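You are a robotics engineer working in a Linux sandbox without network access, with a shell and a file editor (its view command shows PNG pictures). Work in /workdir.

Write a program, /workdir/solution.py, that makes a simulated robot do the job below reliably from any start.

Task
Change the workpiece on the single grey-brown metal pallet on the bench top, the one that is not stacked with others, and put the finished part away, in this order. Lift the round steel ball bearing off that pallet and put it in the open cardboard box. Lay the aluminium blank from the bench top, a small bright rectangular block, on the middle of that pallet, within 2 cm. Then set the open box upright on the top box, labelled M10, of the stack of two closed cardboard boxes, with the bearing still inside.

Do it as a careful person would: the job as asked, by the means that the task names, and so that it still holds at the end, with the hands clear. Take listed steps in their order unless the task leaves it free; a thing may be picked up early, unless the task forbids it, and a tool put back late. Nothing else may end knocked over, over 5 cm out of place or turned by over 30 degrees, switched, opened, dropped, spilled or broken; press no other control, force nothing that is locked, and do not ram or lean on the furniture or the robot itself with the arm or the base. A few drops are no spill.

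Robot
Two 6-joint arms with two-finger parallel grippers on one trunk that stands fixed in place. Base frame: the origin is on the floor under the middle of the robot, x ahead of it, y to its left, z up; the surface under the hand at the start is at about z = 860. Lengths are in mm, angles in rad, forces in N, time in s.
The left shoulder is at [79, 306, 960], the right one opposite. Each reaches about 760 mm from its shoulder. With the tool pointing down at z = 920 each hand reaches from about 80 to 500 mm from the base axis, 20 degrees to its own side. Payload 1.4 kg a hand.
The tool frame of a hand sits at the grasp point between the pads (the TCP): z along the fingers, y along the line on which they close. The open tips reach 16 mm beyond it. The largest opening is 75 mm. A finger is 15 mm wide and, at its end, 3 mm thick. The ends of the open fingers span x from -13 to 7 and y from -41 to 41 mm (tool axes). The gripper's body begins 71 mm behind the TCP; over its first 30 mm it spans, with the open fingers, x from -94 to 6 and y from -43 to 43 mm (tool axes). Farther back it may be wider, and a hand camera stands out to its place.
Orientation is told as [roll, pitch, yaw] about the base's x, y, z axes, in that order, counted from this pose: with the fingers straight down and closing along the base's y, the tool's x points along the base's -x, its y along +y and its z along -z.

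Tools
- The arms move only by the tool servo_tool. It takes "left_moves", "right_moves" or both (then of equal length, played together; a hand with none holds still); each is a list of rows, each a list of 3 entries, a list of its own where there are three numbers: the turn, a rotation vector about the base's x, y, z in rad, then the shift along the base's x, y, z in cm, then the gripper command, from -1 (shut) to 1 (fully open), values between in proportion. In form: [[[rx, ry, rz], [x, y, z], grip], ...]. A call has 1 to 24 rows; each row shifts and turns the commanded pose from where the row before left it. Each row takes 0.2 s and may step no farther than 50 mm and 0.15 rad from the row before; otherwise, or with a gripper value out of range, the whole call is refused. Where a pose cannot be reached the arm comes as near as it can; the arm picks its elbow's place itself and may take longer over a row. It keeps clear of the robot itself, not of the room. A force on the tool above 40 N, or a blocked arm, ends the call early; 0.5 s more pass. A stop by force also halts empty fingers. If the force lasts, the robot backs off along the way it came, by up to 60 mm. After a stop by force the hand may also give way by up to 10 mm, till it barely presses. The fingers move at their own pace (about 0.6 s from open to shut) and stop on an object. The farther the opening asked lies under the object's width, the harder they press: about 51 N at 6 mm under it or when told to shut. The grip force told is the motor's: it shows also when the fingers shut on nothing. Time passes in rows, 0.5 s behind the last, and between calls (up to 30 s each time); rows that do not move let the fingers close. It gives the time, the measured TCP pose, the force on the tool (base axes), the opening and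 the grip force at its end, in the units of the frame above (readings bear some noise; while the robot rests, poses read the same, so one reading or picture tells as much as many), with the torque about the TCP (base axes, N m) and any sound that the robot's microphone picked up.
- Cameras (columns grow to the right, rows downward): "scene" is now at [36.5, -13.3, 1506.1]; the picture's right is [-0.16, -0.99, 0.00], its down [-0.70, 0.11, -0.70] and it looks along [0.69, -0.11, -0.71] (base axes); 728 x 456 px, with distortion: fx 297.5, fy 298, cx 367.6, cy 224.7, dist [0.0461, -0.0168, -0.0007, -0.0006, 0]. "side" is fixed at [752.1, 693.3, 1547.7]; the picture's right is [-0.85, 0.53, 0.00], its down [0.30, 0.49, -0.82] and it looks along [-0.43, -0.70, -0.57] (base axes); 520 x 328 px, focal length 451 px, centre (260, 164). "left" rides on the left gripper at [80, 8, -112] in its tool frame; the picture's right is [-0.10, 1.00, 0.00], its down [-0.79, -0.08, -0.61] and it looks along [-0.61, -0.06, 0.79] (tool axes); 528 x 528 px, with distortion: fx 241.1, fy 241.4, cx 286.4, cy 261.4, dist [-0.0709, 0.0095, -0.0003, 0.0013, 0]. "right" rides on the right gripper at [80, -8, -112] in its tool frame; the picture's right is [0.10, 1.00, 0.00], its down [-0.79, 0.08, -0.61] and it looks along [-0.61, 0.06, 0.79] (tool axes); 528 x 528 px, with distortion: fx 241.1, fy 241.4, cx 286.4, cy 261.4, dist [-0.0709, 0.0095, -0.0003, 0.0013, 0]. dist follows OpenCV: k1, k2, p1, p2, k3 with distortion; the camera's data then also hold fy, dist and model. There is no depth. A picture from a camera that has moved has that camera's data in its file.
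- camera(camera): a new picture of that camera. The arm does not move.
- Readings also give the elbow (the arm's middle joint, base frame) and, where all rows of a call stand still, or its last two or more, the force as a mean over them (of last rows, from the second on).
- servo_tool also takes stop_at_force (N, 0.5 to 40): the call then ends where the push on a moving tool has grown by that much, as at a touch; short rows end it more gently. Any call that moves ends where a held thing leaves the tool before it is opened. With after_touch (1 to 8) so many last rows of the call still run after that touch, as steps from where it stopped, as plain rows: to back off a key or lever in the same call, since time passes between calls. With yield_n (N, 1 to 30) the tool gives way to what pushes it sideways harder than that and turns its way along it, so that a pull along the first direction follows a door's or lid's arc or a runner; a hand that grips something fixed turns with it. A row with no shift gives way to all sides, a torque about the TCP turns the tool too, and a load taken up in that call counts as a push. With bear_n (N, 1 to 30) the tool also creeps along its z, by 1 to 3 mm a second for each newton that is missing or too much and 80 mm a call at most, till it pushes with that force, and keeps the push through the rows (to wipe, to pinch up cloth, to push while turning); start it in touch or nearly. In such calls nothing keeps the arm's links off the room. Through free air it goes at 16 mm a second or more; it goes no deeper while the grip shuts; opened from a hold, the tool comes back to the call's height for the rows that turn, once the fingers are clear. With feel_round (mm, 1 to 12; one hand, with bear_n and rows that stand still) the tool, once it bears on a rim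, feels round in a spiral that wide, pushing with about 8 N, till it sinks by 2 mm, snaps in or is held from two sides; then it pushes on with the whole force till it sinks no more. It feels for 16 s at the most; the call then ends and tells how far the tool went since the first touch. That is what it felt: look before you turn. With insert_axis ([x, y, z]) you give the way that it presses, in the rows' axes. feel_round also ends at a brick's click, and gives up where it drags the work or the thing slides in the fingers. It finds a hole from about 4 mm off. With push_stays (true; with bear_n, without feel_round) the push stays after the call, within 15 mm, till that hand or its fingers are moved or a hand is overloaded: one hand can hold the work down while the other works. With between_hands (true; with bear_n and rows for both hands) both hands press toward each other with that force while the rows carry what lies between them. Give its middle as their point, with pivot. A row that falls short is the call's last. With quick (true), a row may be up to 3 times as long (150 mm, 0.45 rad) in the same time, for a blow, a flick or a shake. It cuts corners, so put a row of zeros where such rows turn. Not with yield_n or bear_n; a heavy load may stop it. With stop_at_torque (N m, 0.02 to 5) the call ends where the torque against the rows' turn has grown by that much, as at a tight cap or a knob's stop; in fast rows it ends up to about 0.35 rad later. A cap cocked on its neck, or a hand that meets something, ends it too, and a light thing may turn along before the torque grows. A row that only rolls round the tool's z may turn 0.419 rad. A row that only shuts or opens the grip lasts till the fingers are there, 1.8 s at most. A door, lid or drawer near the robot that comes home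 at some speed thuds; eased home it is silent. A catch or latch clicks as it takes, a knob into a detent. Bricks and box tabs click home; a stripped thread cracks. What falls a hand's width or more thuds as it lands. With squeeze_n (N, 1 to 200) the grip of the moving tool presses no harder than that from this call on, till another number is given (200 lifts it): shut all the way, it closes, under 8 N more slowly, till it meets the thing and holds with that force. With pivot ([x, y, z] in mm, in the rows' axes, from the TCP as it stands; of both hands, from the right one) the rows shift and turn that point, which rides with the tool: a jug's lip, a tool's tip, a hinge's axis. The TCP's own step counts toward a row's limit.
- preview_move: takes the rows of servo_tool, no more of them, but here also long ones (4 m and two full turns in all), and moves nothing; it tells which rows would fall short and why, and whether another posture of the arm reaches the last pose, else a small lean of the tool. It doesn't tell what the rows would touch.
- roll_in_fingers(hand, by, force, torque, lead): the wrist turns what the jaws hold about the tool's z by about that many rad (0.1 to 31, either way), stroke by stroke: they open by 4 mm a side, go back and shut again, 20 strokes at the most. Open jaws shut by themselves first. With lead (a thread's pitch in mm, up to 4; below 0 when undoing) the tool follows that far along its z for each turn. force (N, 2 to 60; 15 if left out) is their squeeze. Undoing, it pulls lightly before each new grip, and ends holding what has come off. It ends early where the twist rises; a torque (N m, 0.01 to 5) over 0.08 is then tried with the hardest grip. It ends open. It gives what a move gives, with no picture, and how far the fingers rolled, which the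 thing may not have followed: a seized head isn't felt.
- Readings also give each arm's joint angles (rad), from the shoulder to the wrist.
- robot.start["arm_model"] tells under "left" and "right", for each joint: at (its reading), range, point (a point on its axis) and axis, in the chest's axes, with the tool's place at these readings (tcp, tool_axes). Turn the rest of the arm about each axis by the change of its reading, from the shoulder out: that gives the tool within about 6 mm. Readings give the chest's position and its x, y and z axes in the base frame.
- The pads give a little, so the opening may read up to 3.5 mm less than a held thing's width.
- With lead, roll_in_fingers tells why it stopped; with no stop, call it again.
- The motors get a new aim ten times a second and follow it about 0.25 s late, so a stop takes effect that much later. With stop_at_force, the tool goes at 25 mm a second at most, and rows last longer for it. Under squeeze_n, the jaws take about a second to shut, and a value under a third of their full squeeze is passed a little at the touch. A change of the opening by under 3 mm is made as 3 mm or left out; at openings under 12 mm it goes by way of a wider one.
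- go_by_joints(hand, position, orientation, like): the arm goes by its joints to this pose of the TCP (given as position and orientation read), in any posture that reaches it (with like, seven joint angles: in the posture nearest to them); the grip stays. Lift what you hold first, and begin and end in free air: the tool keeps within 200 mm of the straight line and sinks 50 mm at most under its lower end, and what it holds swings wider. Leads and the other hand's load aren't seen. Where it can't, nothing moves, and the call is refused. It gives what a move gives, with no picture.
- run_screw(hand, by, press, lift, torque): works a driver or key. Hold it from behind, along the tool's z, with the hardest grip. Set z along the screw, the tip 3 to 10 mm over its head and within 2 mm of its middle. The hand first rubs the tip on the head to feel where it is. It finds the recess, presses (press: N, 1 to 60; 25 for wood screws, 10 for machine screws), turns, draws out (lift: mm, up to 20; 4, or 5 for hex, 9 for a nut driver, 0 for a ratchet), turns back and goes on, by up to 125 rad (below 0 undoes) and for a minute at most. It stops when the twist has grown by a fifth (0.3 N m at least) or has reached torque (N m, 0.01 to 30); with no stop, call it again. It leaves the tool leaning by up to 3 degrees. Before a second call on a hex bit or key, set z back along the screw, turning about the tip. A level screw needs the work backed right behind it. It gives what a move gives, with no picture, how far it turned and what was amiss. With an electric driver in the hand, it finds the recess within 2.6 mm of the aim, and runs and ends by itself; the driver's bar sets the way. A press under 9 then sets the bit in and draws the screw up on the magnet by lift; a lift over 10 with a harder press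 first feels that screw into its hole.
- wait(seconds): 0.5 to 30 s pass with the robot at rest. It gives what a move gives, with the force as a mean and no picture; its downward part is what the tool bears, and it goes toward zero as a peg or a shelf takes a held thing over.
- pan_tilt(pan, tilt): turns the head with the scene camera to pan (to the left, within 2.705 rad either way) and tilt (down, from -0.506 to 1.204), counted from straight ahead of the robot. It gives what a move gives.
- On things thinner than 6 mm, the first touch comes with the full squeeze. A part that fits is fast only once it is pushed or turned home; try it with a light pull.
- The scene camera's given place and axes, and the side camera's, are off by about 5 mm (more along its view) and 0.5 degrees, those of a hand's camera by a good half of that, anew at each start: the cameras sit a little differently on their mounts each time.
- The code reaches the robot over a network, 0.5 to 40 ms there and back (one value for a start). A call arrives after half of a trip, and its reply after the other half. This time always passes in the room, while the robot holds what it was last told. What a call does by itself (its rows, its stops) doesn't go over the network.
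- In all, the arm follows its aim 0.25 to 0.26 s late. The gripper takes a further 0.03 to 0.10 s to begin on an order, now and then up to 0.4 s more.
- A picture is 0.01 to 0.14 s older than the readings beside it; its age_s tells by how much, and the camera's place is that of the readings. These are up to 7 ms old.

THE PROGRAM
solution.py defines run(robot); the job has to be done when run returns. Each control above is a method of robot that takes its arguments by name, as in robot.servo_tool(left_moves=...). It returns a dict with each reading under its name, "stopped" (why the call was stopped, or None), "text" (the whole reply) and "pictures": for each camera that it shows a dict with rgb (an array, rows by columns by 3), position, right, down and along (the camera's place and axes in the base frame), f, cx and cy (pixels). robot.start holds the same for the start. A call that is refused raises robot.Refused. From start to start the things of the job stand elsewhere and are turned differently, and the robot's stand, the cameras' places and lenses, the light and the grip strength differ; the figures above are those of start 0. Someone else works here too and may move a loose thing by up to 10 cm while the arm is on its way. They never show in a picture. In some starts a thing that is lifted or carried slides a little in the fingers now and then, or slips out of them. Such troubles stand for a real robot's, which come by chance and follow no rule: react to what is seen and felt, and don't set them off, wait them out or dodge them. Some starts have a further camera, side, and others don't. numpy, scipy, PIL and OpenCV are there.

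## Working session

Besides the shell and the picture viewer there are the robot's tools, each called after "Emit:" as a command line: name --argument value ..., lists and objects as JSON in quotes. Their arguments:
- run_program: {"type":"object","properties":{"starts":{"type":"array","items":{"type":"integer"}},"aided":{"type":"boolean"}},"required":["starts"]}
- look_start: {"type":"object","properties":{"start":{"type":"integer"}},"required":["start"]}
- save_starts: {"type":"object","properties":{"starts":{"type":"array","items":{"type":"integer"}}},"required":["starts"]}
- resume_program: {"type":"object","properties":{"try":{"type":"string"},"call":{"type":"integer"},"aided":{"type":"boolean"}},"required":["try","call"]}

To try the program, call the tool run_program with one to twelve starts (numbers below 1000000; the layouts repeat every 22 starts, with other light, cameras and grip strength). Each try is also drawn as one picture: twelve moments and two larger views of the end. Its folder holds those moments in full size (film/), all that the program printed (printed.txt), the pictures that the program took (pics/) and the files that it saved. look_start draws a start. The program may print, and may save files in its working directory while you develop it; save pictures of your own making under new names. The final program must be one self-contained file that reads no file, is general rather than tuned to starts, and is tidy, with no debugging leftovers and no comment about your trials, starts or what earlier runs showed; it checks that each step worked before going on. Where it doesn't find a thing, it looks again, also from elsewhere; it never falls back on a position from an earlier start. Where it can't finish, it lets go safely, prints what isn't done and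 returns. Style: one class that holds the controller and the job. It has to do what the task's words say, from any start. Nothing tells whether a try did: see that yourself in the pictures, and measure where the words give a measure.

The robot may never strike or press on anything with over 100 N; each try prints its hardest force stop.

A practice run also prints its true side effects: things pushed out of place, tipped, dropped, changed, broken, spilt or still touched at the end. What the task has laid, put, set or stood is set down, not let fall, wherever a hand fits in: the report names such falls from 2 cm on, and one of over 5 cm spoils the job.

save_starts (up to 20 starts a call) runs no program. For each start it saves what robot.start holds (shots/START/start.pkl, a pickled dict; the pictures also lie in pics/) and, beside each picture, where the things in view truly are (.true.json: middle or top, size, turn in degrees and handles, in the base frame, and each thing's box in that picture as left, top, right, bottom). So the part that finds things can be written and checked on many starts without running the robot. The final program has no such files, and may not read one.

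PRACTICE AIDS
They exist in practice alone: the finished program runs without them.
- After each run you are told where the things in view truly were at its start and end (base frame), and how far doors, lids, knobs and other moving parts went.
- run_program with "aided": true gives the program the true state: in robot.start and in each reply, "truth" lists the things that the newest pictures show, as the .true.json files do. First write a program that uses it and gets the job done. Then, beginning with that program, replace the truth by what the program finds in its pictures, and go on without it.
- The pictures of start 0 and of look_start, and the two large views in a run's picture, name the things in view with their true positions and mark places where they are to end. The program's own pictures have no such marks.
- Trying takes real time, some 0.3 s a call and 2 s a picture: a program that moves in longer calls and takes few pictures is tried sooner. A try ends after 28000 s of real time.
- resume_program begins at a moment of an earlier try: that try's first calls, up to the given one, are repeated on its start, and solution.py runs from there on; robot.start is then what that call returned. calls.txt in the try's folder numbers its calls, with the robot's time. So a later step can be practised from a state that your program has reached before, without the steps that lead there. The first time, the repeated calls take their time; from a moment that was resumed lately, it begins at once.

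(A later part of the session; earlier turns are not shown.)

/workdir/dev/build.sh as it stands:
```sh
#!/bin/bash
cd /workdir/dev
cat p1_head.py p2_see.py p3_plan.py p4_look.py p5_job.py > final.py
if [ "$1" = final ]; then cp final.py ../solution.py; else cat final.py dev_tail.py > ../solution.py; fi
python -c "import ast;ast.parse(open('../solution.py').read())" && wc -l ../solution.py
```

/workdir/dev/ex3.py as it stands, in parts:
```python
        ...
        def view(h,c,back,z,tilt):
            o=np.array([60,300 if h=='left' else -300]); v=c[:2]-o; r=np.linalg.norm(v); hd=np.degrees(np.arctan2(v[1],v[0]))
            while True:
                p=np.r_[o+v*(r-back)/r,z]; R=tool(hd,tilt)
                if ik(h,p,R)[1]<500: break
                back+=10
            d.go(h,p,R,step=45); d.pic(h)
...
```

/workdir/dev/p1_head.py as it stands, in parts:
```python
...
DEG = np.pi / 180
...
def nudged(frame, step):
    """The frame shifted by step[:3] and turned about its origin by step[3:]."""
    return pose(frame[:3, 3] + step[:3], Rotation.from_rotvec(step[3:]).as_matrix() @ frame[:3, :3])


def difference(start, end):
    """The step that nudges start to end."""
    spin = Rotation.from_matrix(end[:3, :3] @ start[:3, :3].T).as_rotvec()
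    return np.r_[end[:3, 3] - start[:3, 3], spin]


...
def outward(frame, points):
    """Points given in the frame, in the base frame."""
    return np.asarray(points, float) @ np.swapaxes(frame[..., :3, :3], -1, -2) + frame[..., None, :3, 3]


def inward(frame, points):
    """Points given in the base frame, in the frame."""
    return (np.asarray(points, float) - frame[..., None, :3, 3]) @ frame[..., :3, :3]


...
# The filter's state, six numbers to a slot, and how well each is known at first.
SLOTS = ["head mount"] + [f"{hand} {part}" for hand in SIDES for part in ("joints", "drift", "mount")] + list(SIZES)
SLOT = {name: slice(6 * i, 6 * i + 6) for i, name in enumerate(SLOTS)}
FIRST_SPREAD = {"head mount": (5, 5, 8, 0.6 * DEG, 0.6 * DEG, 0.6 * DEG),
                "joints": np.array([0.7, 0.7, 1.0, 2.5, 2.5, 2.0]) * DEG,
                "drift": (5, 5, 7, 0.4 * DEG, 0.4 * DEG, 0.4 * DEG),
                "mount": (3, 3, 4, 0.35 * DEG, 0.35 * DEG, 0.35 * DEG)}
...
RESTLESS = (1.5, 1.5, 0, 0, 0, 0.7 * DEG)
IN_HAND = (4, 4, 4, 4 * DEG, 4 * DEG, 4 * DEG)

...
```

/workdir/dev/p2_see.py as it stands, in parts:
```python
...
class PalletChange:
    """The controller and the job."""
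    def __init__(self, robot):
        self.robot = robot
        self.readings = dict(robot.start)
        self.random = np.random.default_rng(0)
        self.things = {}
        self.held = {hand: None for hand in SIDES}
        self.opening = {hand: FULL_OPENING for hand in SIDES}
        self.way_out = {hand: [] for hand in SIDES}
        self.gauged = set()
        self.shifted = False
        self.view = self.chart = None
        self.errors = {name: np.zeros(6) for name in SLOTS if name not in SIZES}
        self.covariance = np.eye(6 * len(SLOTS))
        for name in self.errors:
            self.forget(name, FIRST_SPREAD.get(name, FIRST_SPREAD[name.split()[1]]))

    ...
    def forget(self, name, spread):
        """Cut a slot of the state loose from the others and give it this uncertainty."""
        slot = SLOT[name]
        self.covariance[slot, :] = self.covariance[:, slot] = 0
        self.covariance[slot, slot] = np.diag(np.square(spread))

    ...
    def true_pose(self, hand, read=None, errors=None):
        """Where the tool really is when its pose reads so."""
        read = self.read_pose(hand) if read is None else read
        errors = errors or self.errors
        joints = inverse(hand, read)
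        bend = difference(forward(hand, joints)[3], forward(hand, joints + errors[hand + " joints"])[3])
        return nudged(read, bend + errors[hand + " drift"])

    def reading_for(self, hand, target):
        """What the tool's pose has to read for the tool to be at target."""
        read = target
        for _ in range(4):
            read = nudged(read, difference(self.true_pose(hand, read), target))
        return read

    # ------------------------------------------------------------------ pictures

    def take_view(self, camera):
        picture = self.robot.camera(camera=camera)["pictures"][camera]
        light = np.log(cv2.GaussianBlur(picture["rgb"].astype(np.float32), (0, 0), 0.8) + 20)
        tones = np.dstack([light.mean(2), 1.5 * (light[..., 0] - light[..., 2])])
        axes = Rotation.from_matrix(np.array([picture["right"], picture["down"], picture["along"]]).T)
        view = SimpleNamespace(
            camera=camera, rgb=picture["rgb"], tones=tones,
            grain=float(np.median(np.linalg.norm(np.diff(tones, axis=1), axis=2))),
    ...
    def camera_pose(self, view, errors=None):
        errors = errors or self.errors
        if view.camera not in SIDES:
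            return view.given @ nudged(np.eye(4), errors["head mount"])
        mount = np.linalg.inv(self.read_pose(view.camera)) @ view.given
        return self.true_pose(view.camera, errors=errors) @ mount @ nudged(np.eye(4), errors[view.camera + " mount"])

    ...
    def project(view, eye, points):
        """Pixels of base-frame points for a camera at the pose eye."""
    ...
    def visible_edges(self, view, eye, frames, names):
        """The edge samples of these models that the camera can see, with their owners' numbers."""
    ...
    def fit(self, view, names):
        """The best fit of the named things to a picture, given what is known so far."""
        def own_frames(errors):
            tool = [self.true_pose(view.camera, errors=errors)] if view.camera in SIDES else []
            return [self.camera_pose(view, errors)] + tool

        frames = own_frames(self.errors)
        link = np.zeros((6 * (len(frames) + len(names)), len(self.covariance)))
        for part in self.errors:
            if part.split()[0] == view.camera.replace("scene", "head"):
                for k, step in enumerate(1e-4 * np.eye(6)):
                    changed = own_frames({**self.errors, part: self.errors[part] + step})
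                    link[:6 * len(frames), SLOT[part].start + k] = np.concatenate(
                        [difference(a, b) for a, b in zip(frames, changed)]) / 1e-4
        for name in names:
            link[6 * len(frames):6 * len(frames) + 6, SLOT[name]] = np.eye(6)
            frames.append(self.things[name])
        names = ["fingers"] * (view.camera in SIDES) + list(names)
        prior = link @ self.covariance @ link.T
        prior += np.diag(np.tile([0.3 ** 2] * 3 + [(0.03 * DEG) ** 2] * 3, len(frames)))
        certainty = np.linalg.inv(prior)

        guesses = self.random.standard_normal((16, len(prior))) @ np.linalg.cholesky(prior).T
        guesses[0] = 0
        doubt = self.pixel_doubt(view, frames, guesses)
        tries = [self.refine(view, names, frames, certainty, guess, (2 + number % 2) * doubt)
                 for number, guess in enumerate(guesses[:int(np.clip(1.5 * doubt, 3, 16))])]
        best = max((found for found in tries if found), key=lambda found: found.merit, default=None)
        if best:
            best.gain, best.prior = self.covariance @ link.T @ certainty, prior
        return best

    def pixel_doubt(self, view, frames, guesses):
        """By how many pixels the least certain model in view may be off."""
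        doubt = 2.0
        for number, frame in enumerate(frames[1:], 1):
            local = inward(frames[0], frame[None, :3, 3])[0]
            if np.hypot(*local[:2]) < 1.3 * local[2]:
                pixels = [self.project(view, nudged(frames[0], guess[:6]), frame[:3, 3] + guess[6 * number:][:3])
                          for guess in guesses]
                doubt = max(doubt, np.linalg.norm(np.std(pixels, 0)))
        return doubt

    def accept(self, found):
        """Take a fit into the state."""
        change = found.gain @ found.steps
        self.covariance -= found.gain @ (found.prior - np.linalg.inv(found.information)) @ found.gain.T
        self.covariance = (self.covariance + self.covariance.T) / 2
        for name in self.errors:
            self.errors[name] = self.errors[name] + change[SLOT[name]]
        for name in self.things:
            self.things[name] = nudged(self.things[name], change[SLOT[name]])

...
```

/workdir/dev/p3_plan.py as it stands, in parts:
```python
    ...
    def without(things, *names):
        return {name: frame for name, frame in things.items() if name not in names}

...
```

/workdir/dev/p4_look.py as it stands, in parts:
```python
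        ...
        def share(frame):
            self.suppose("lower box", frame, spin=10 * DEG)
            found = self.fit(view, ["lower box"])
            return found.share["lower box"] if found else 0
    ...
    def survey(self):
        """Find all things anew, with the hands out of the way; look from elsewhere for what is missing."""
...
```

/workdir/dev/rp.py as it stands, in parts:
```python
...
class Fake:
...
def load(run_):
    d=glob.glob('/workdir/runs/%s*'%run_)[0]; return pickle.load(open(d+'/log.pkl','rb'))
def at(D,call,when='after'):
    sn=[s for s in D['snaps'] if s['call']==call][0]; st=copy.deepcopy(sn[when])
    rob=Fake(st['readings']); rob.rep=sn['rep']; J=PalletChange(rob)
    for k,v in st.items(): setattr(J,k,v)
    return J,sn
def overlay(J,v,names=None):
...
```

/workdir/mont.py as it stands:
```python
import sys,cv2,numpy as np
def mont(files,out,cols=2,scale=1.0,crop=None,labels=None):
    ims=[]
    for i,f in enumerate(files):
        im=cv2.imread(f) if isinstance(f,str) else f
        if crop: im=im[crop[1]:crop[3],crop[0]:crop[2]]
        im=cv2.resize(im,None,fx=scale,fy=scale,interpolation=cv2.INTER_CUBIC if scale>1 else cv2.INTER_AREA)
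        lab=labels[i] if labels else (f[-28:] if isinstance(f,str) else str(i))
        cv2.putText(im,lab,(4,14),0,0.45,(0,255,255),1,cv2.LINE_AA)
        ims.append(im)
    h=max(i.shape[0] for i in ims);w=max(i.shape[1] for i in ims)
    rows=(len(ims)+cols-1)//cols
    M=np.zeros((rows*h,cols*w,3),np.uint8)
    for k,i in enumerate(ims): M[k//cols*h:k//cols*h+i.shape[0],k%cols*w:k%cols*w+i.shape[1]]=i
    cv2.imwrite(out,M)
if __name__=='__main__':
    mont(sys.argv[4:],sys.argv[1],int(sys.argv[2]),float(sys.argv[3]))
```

View /workdir/v/a.png

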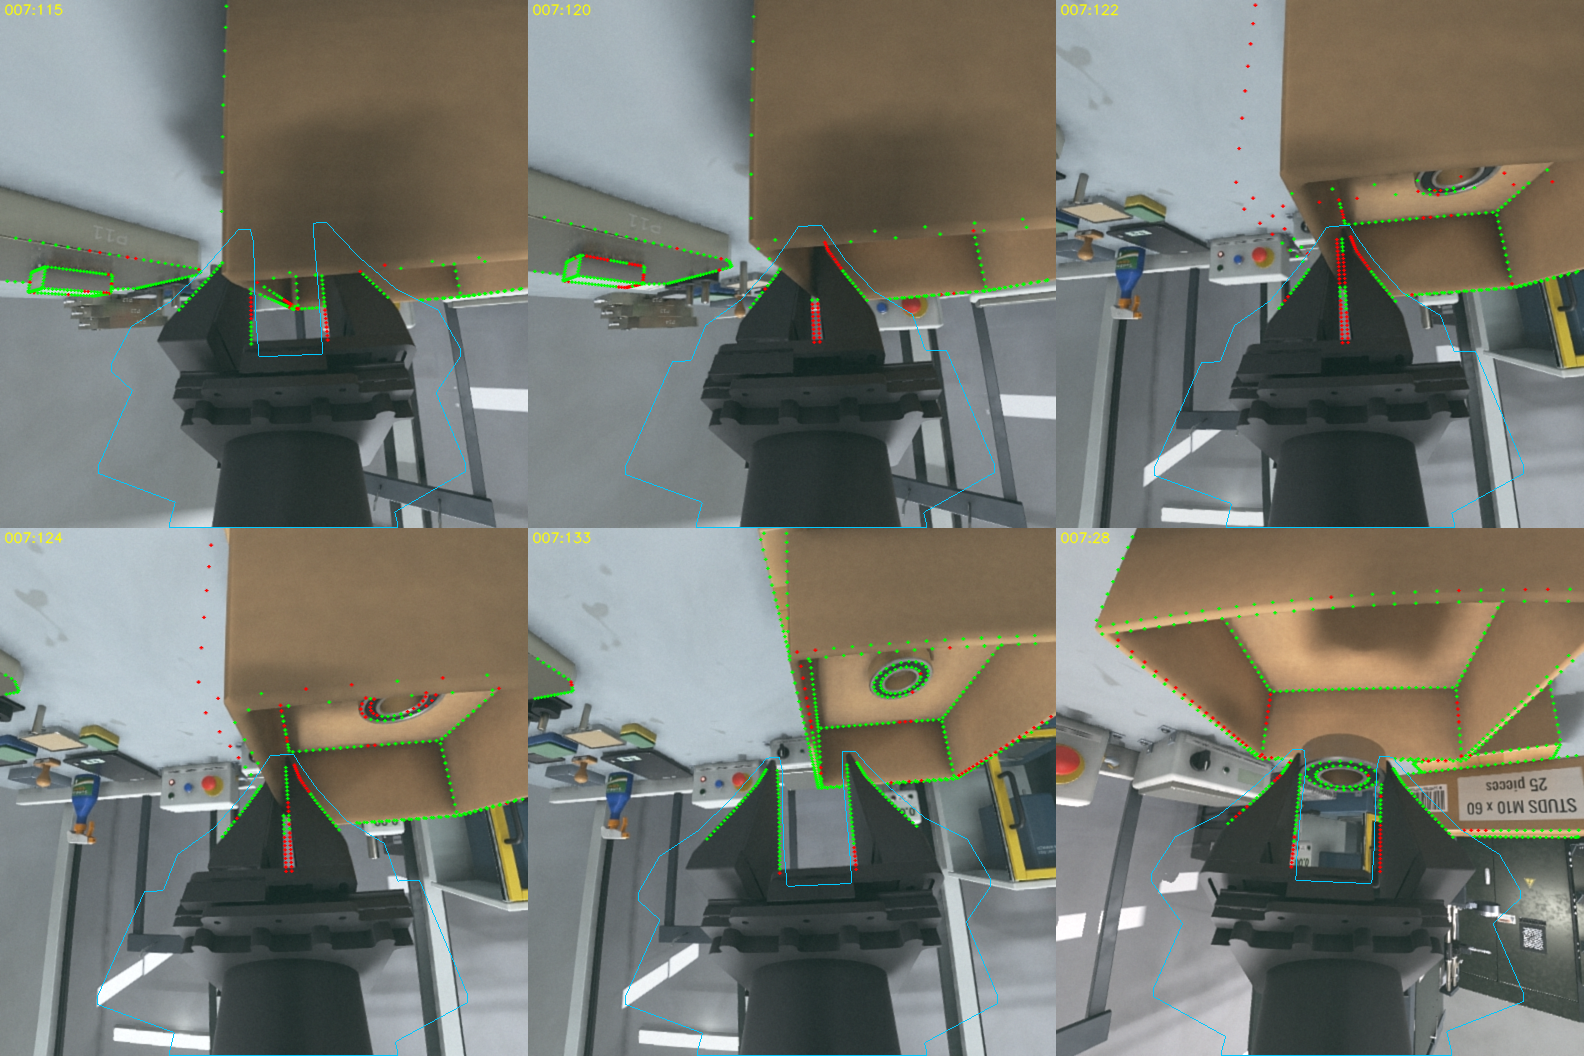

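```bash
cd /workdir/dev; python - <<'EOF'
p=open('p2_see.py').read()
old=p[p.index("        frames = own_frames(self.errors)\n"):p.index("        for name in names:\n            link[")]
new='''        frames = own_frames(self.errors)
        link = np.r_[self.sensitivity(own_frames, view.camera), np.zeros((6 * len(names), len(self.covariance)))]
'''
p=p.replace(old,new)
p=p.replace('''    # ------------------------------------------------------------------ pictures
''','''    def sensitivity(self, frames_of, camera):
        """How the poses frames_of(errors) change with the errors of the head or of an arm."""
        frames = frames_of(self.errors)
        link = np.zeros((6 * len(frames), len(self.covariance)))
        for part in self.errors:
            if part.split()[0] == camera:
                for k, step in enumerate(1e-4 * np.eye(6)):
                    changed = frames_of({**self.errors, part: self.errors[part] + step})
                    link[:, SLOT[part].start + k] = np.concatenate(list(map(difference, frames, changed))) / 1e-4
        return link

    def carry_along(self, hand):
        """A held thing goes with the hand, is as uncertain as it, and may have slid between the pads."""
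        held, tool = self.held[hand], self.true_pose(hand)
        frame = self.things[held.name] = tool @ held.grip
        link = np.eye(len(self.covariance))
        link[SLOT[held.name]] = self.sensitivity(lambda errors: [self.true_pose(hand, errors=errors) @ held.grip], hand)
        self.covariance = link @ self.covariance @ link.T
        slides = np.array([difference(frame, tool @ nudged(np.eye(4), step) @ held.grip) for step in np.diag(SLIDE)])
        self.covariance[SLOT[held.name], SLOT[held.name]] += slides.T @ slides

    # ------------------------------------------------------------------ pictures
''')
p=p.replace('errors["head mount"]','errors["scene mount"]')
old=p[p.index("    def pixel_doubt"):p.index("    def accept")]
new='''    def pixel_doubt(self, view, names, frames, guesses):
        """By how many pixels the least certain model in view may be off."""
        samples, owners = self.visible_edges(view, frames[0], {**self.things, **dict(zip(names, frames[1:]))}, names)
        doubt = 2.0
        for number in set(owners):
            frame = frames[number + 1]
            local = inward(frame, samples[owners == number, 0])
            pixels = [self.project(view, nudged(frames[0], guess[0]), outward(nudged(frame, guess[number + 1]), local))
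                      for guess in guesses.reshape(len(guesses), -1, 6)]
            doubt = max(doubt, np.median(np.linalg.norm(np.std(pixels, 0), axis=1)))
        return doubt

'''
p=p.replace(old,new)
p=p.replace("guesses = self.random.standard_normal((16, len(prior)))","guesses = self.random.standard_normal((24, len(prior)))")
p=p.replace("doubt = self.pixel_doubt(view, frames, guesses)","doubt = self.pixel_doubt(view, names, frames, guesses)")
p=p.replace("np.clip(1.5 * doubt, 3, 16)","np.clip(1.5 * doubt, 3, 24)")
p=p.replace("self.forget(name, FIRST_SPREAD.get(name, FIRST_SPREAD[name.split()[1]]))","self.forget(name, FIRST_SPREAD.get(name, FIRST_SPREAD[name.split()[1]]))")
open('p2_see.py','w').write(p)
p=open('p1_head.py').read()
p=p.replace('"head mount"','"scene mount"')
p=p.replace("IN_HAND = (4, 4, 4, 4 * DEG, 4 * DEG, 4 * DEG)","SLIDE = (7, 1.5, 7, 2.5 * DEG, 5 * DEG, 2.5 * DEG)")
open('p1_head.py','w').write(p)
EOF
./build.sh; sed -i "s/    for k,v in st.items(): setattr(J,k,v)/    for k,v in st.items(): setattr(J,k,v)\n    if 'head mount' in J.errors: J.errors={k.replace('head','scene'):v for k,v in J.errors.items()}/" rp.py
cat > t_hold.py <<'EOF'
from rp import *
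D=load('007'); ims=[]
for c in (120,122,124,25,28,79):
    J,sn=at(D,c,'before'); h=sn['camera']; held=J.held[h]
    if c==124: held.grip=at(D,122,'before')[0].held[h].grip
    J.things=J.without(J.things,*held.contents); J.carry_along(h); g0=J.things[held.name]; v=J.take_view(h); t=time.time()
    eye=J.camera_pose(v); names=[n for n in J.things if len(J.visible_edges(v,eye,J.things,[n])[0])>4]
    f=J.fit(v,names); J.accept(f); d=difference(g0,J.things[held.name])
    print(c,{n:round(float(f.share[n]),2) for n in f.share},d[:3],d[3:]/DEG,time.time()-t); ims.append(overlay(J,v)[:380])
mont(ims,'../v/a.png',3,.8)
run_=glob.glob('../runs/006_start13')[0]; L=[r for t,r in pickle.load(open(run_+'/log.pkl','rb')) if t.startswith('pic')]
rob=Fake(L[0]); rob.pan_tilt=lambda **k:{}; J=PalletChange(rob); J.survey(); cv2.imwrite('../v/b.png',np.clip(J.chart.margin*8,0,255).astype(np.uint8)[::-1,::-1]); print(J.things['box'][:3,3])
EOF
python t_hold.py; python ../mont.py ../v/c.png 1 2 ../v/b.png
```

```text
1457 ../solution.pyTraceback (most recent call last):
  File "/workdir/dev/t_hold.py", line 6, in <module>
    J.things=J.without(J.things,*held.contents); J.carry_along(h); g0=J.things[held.name]; v=J.take_view(h); t=time.time()
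                                                 ~~~~~~~~~~~~~^^^
TypeError: PalletChange.carry_along() takes 1 positional argument but 2 were given
```

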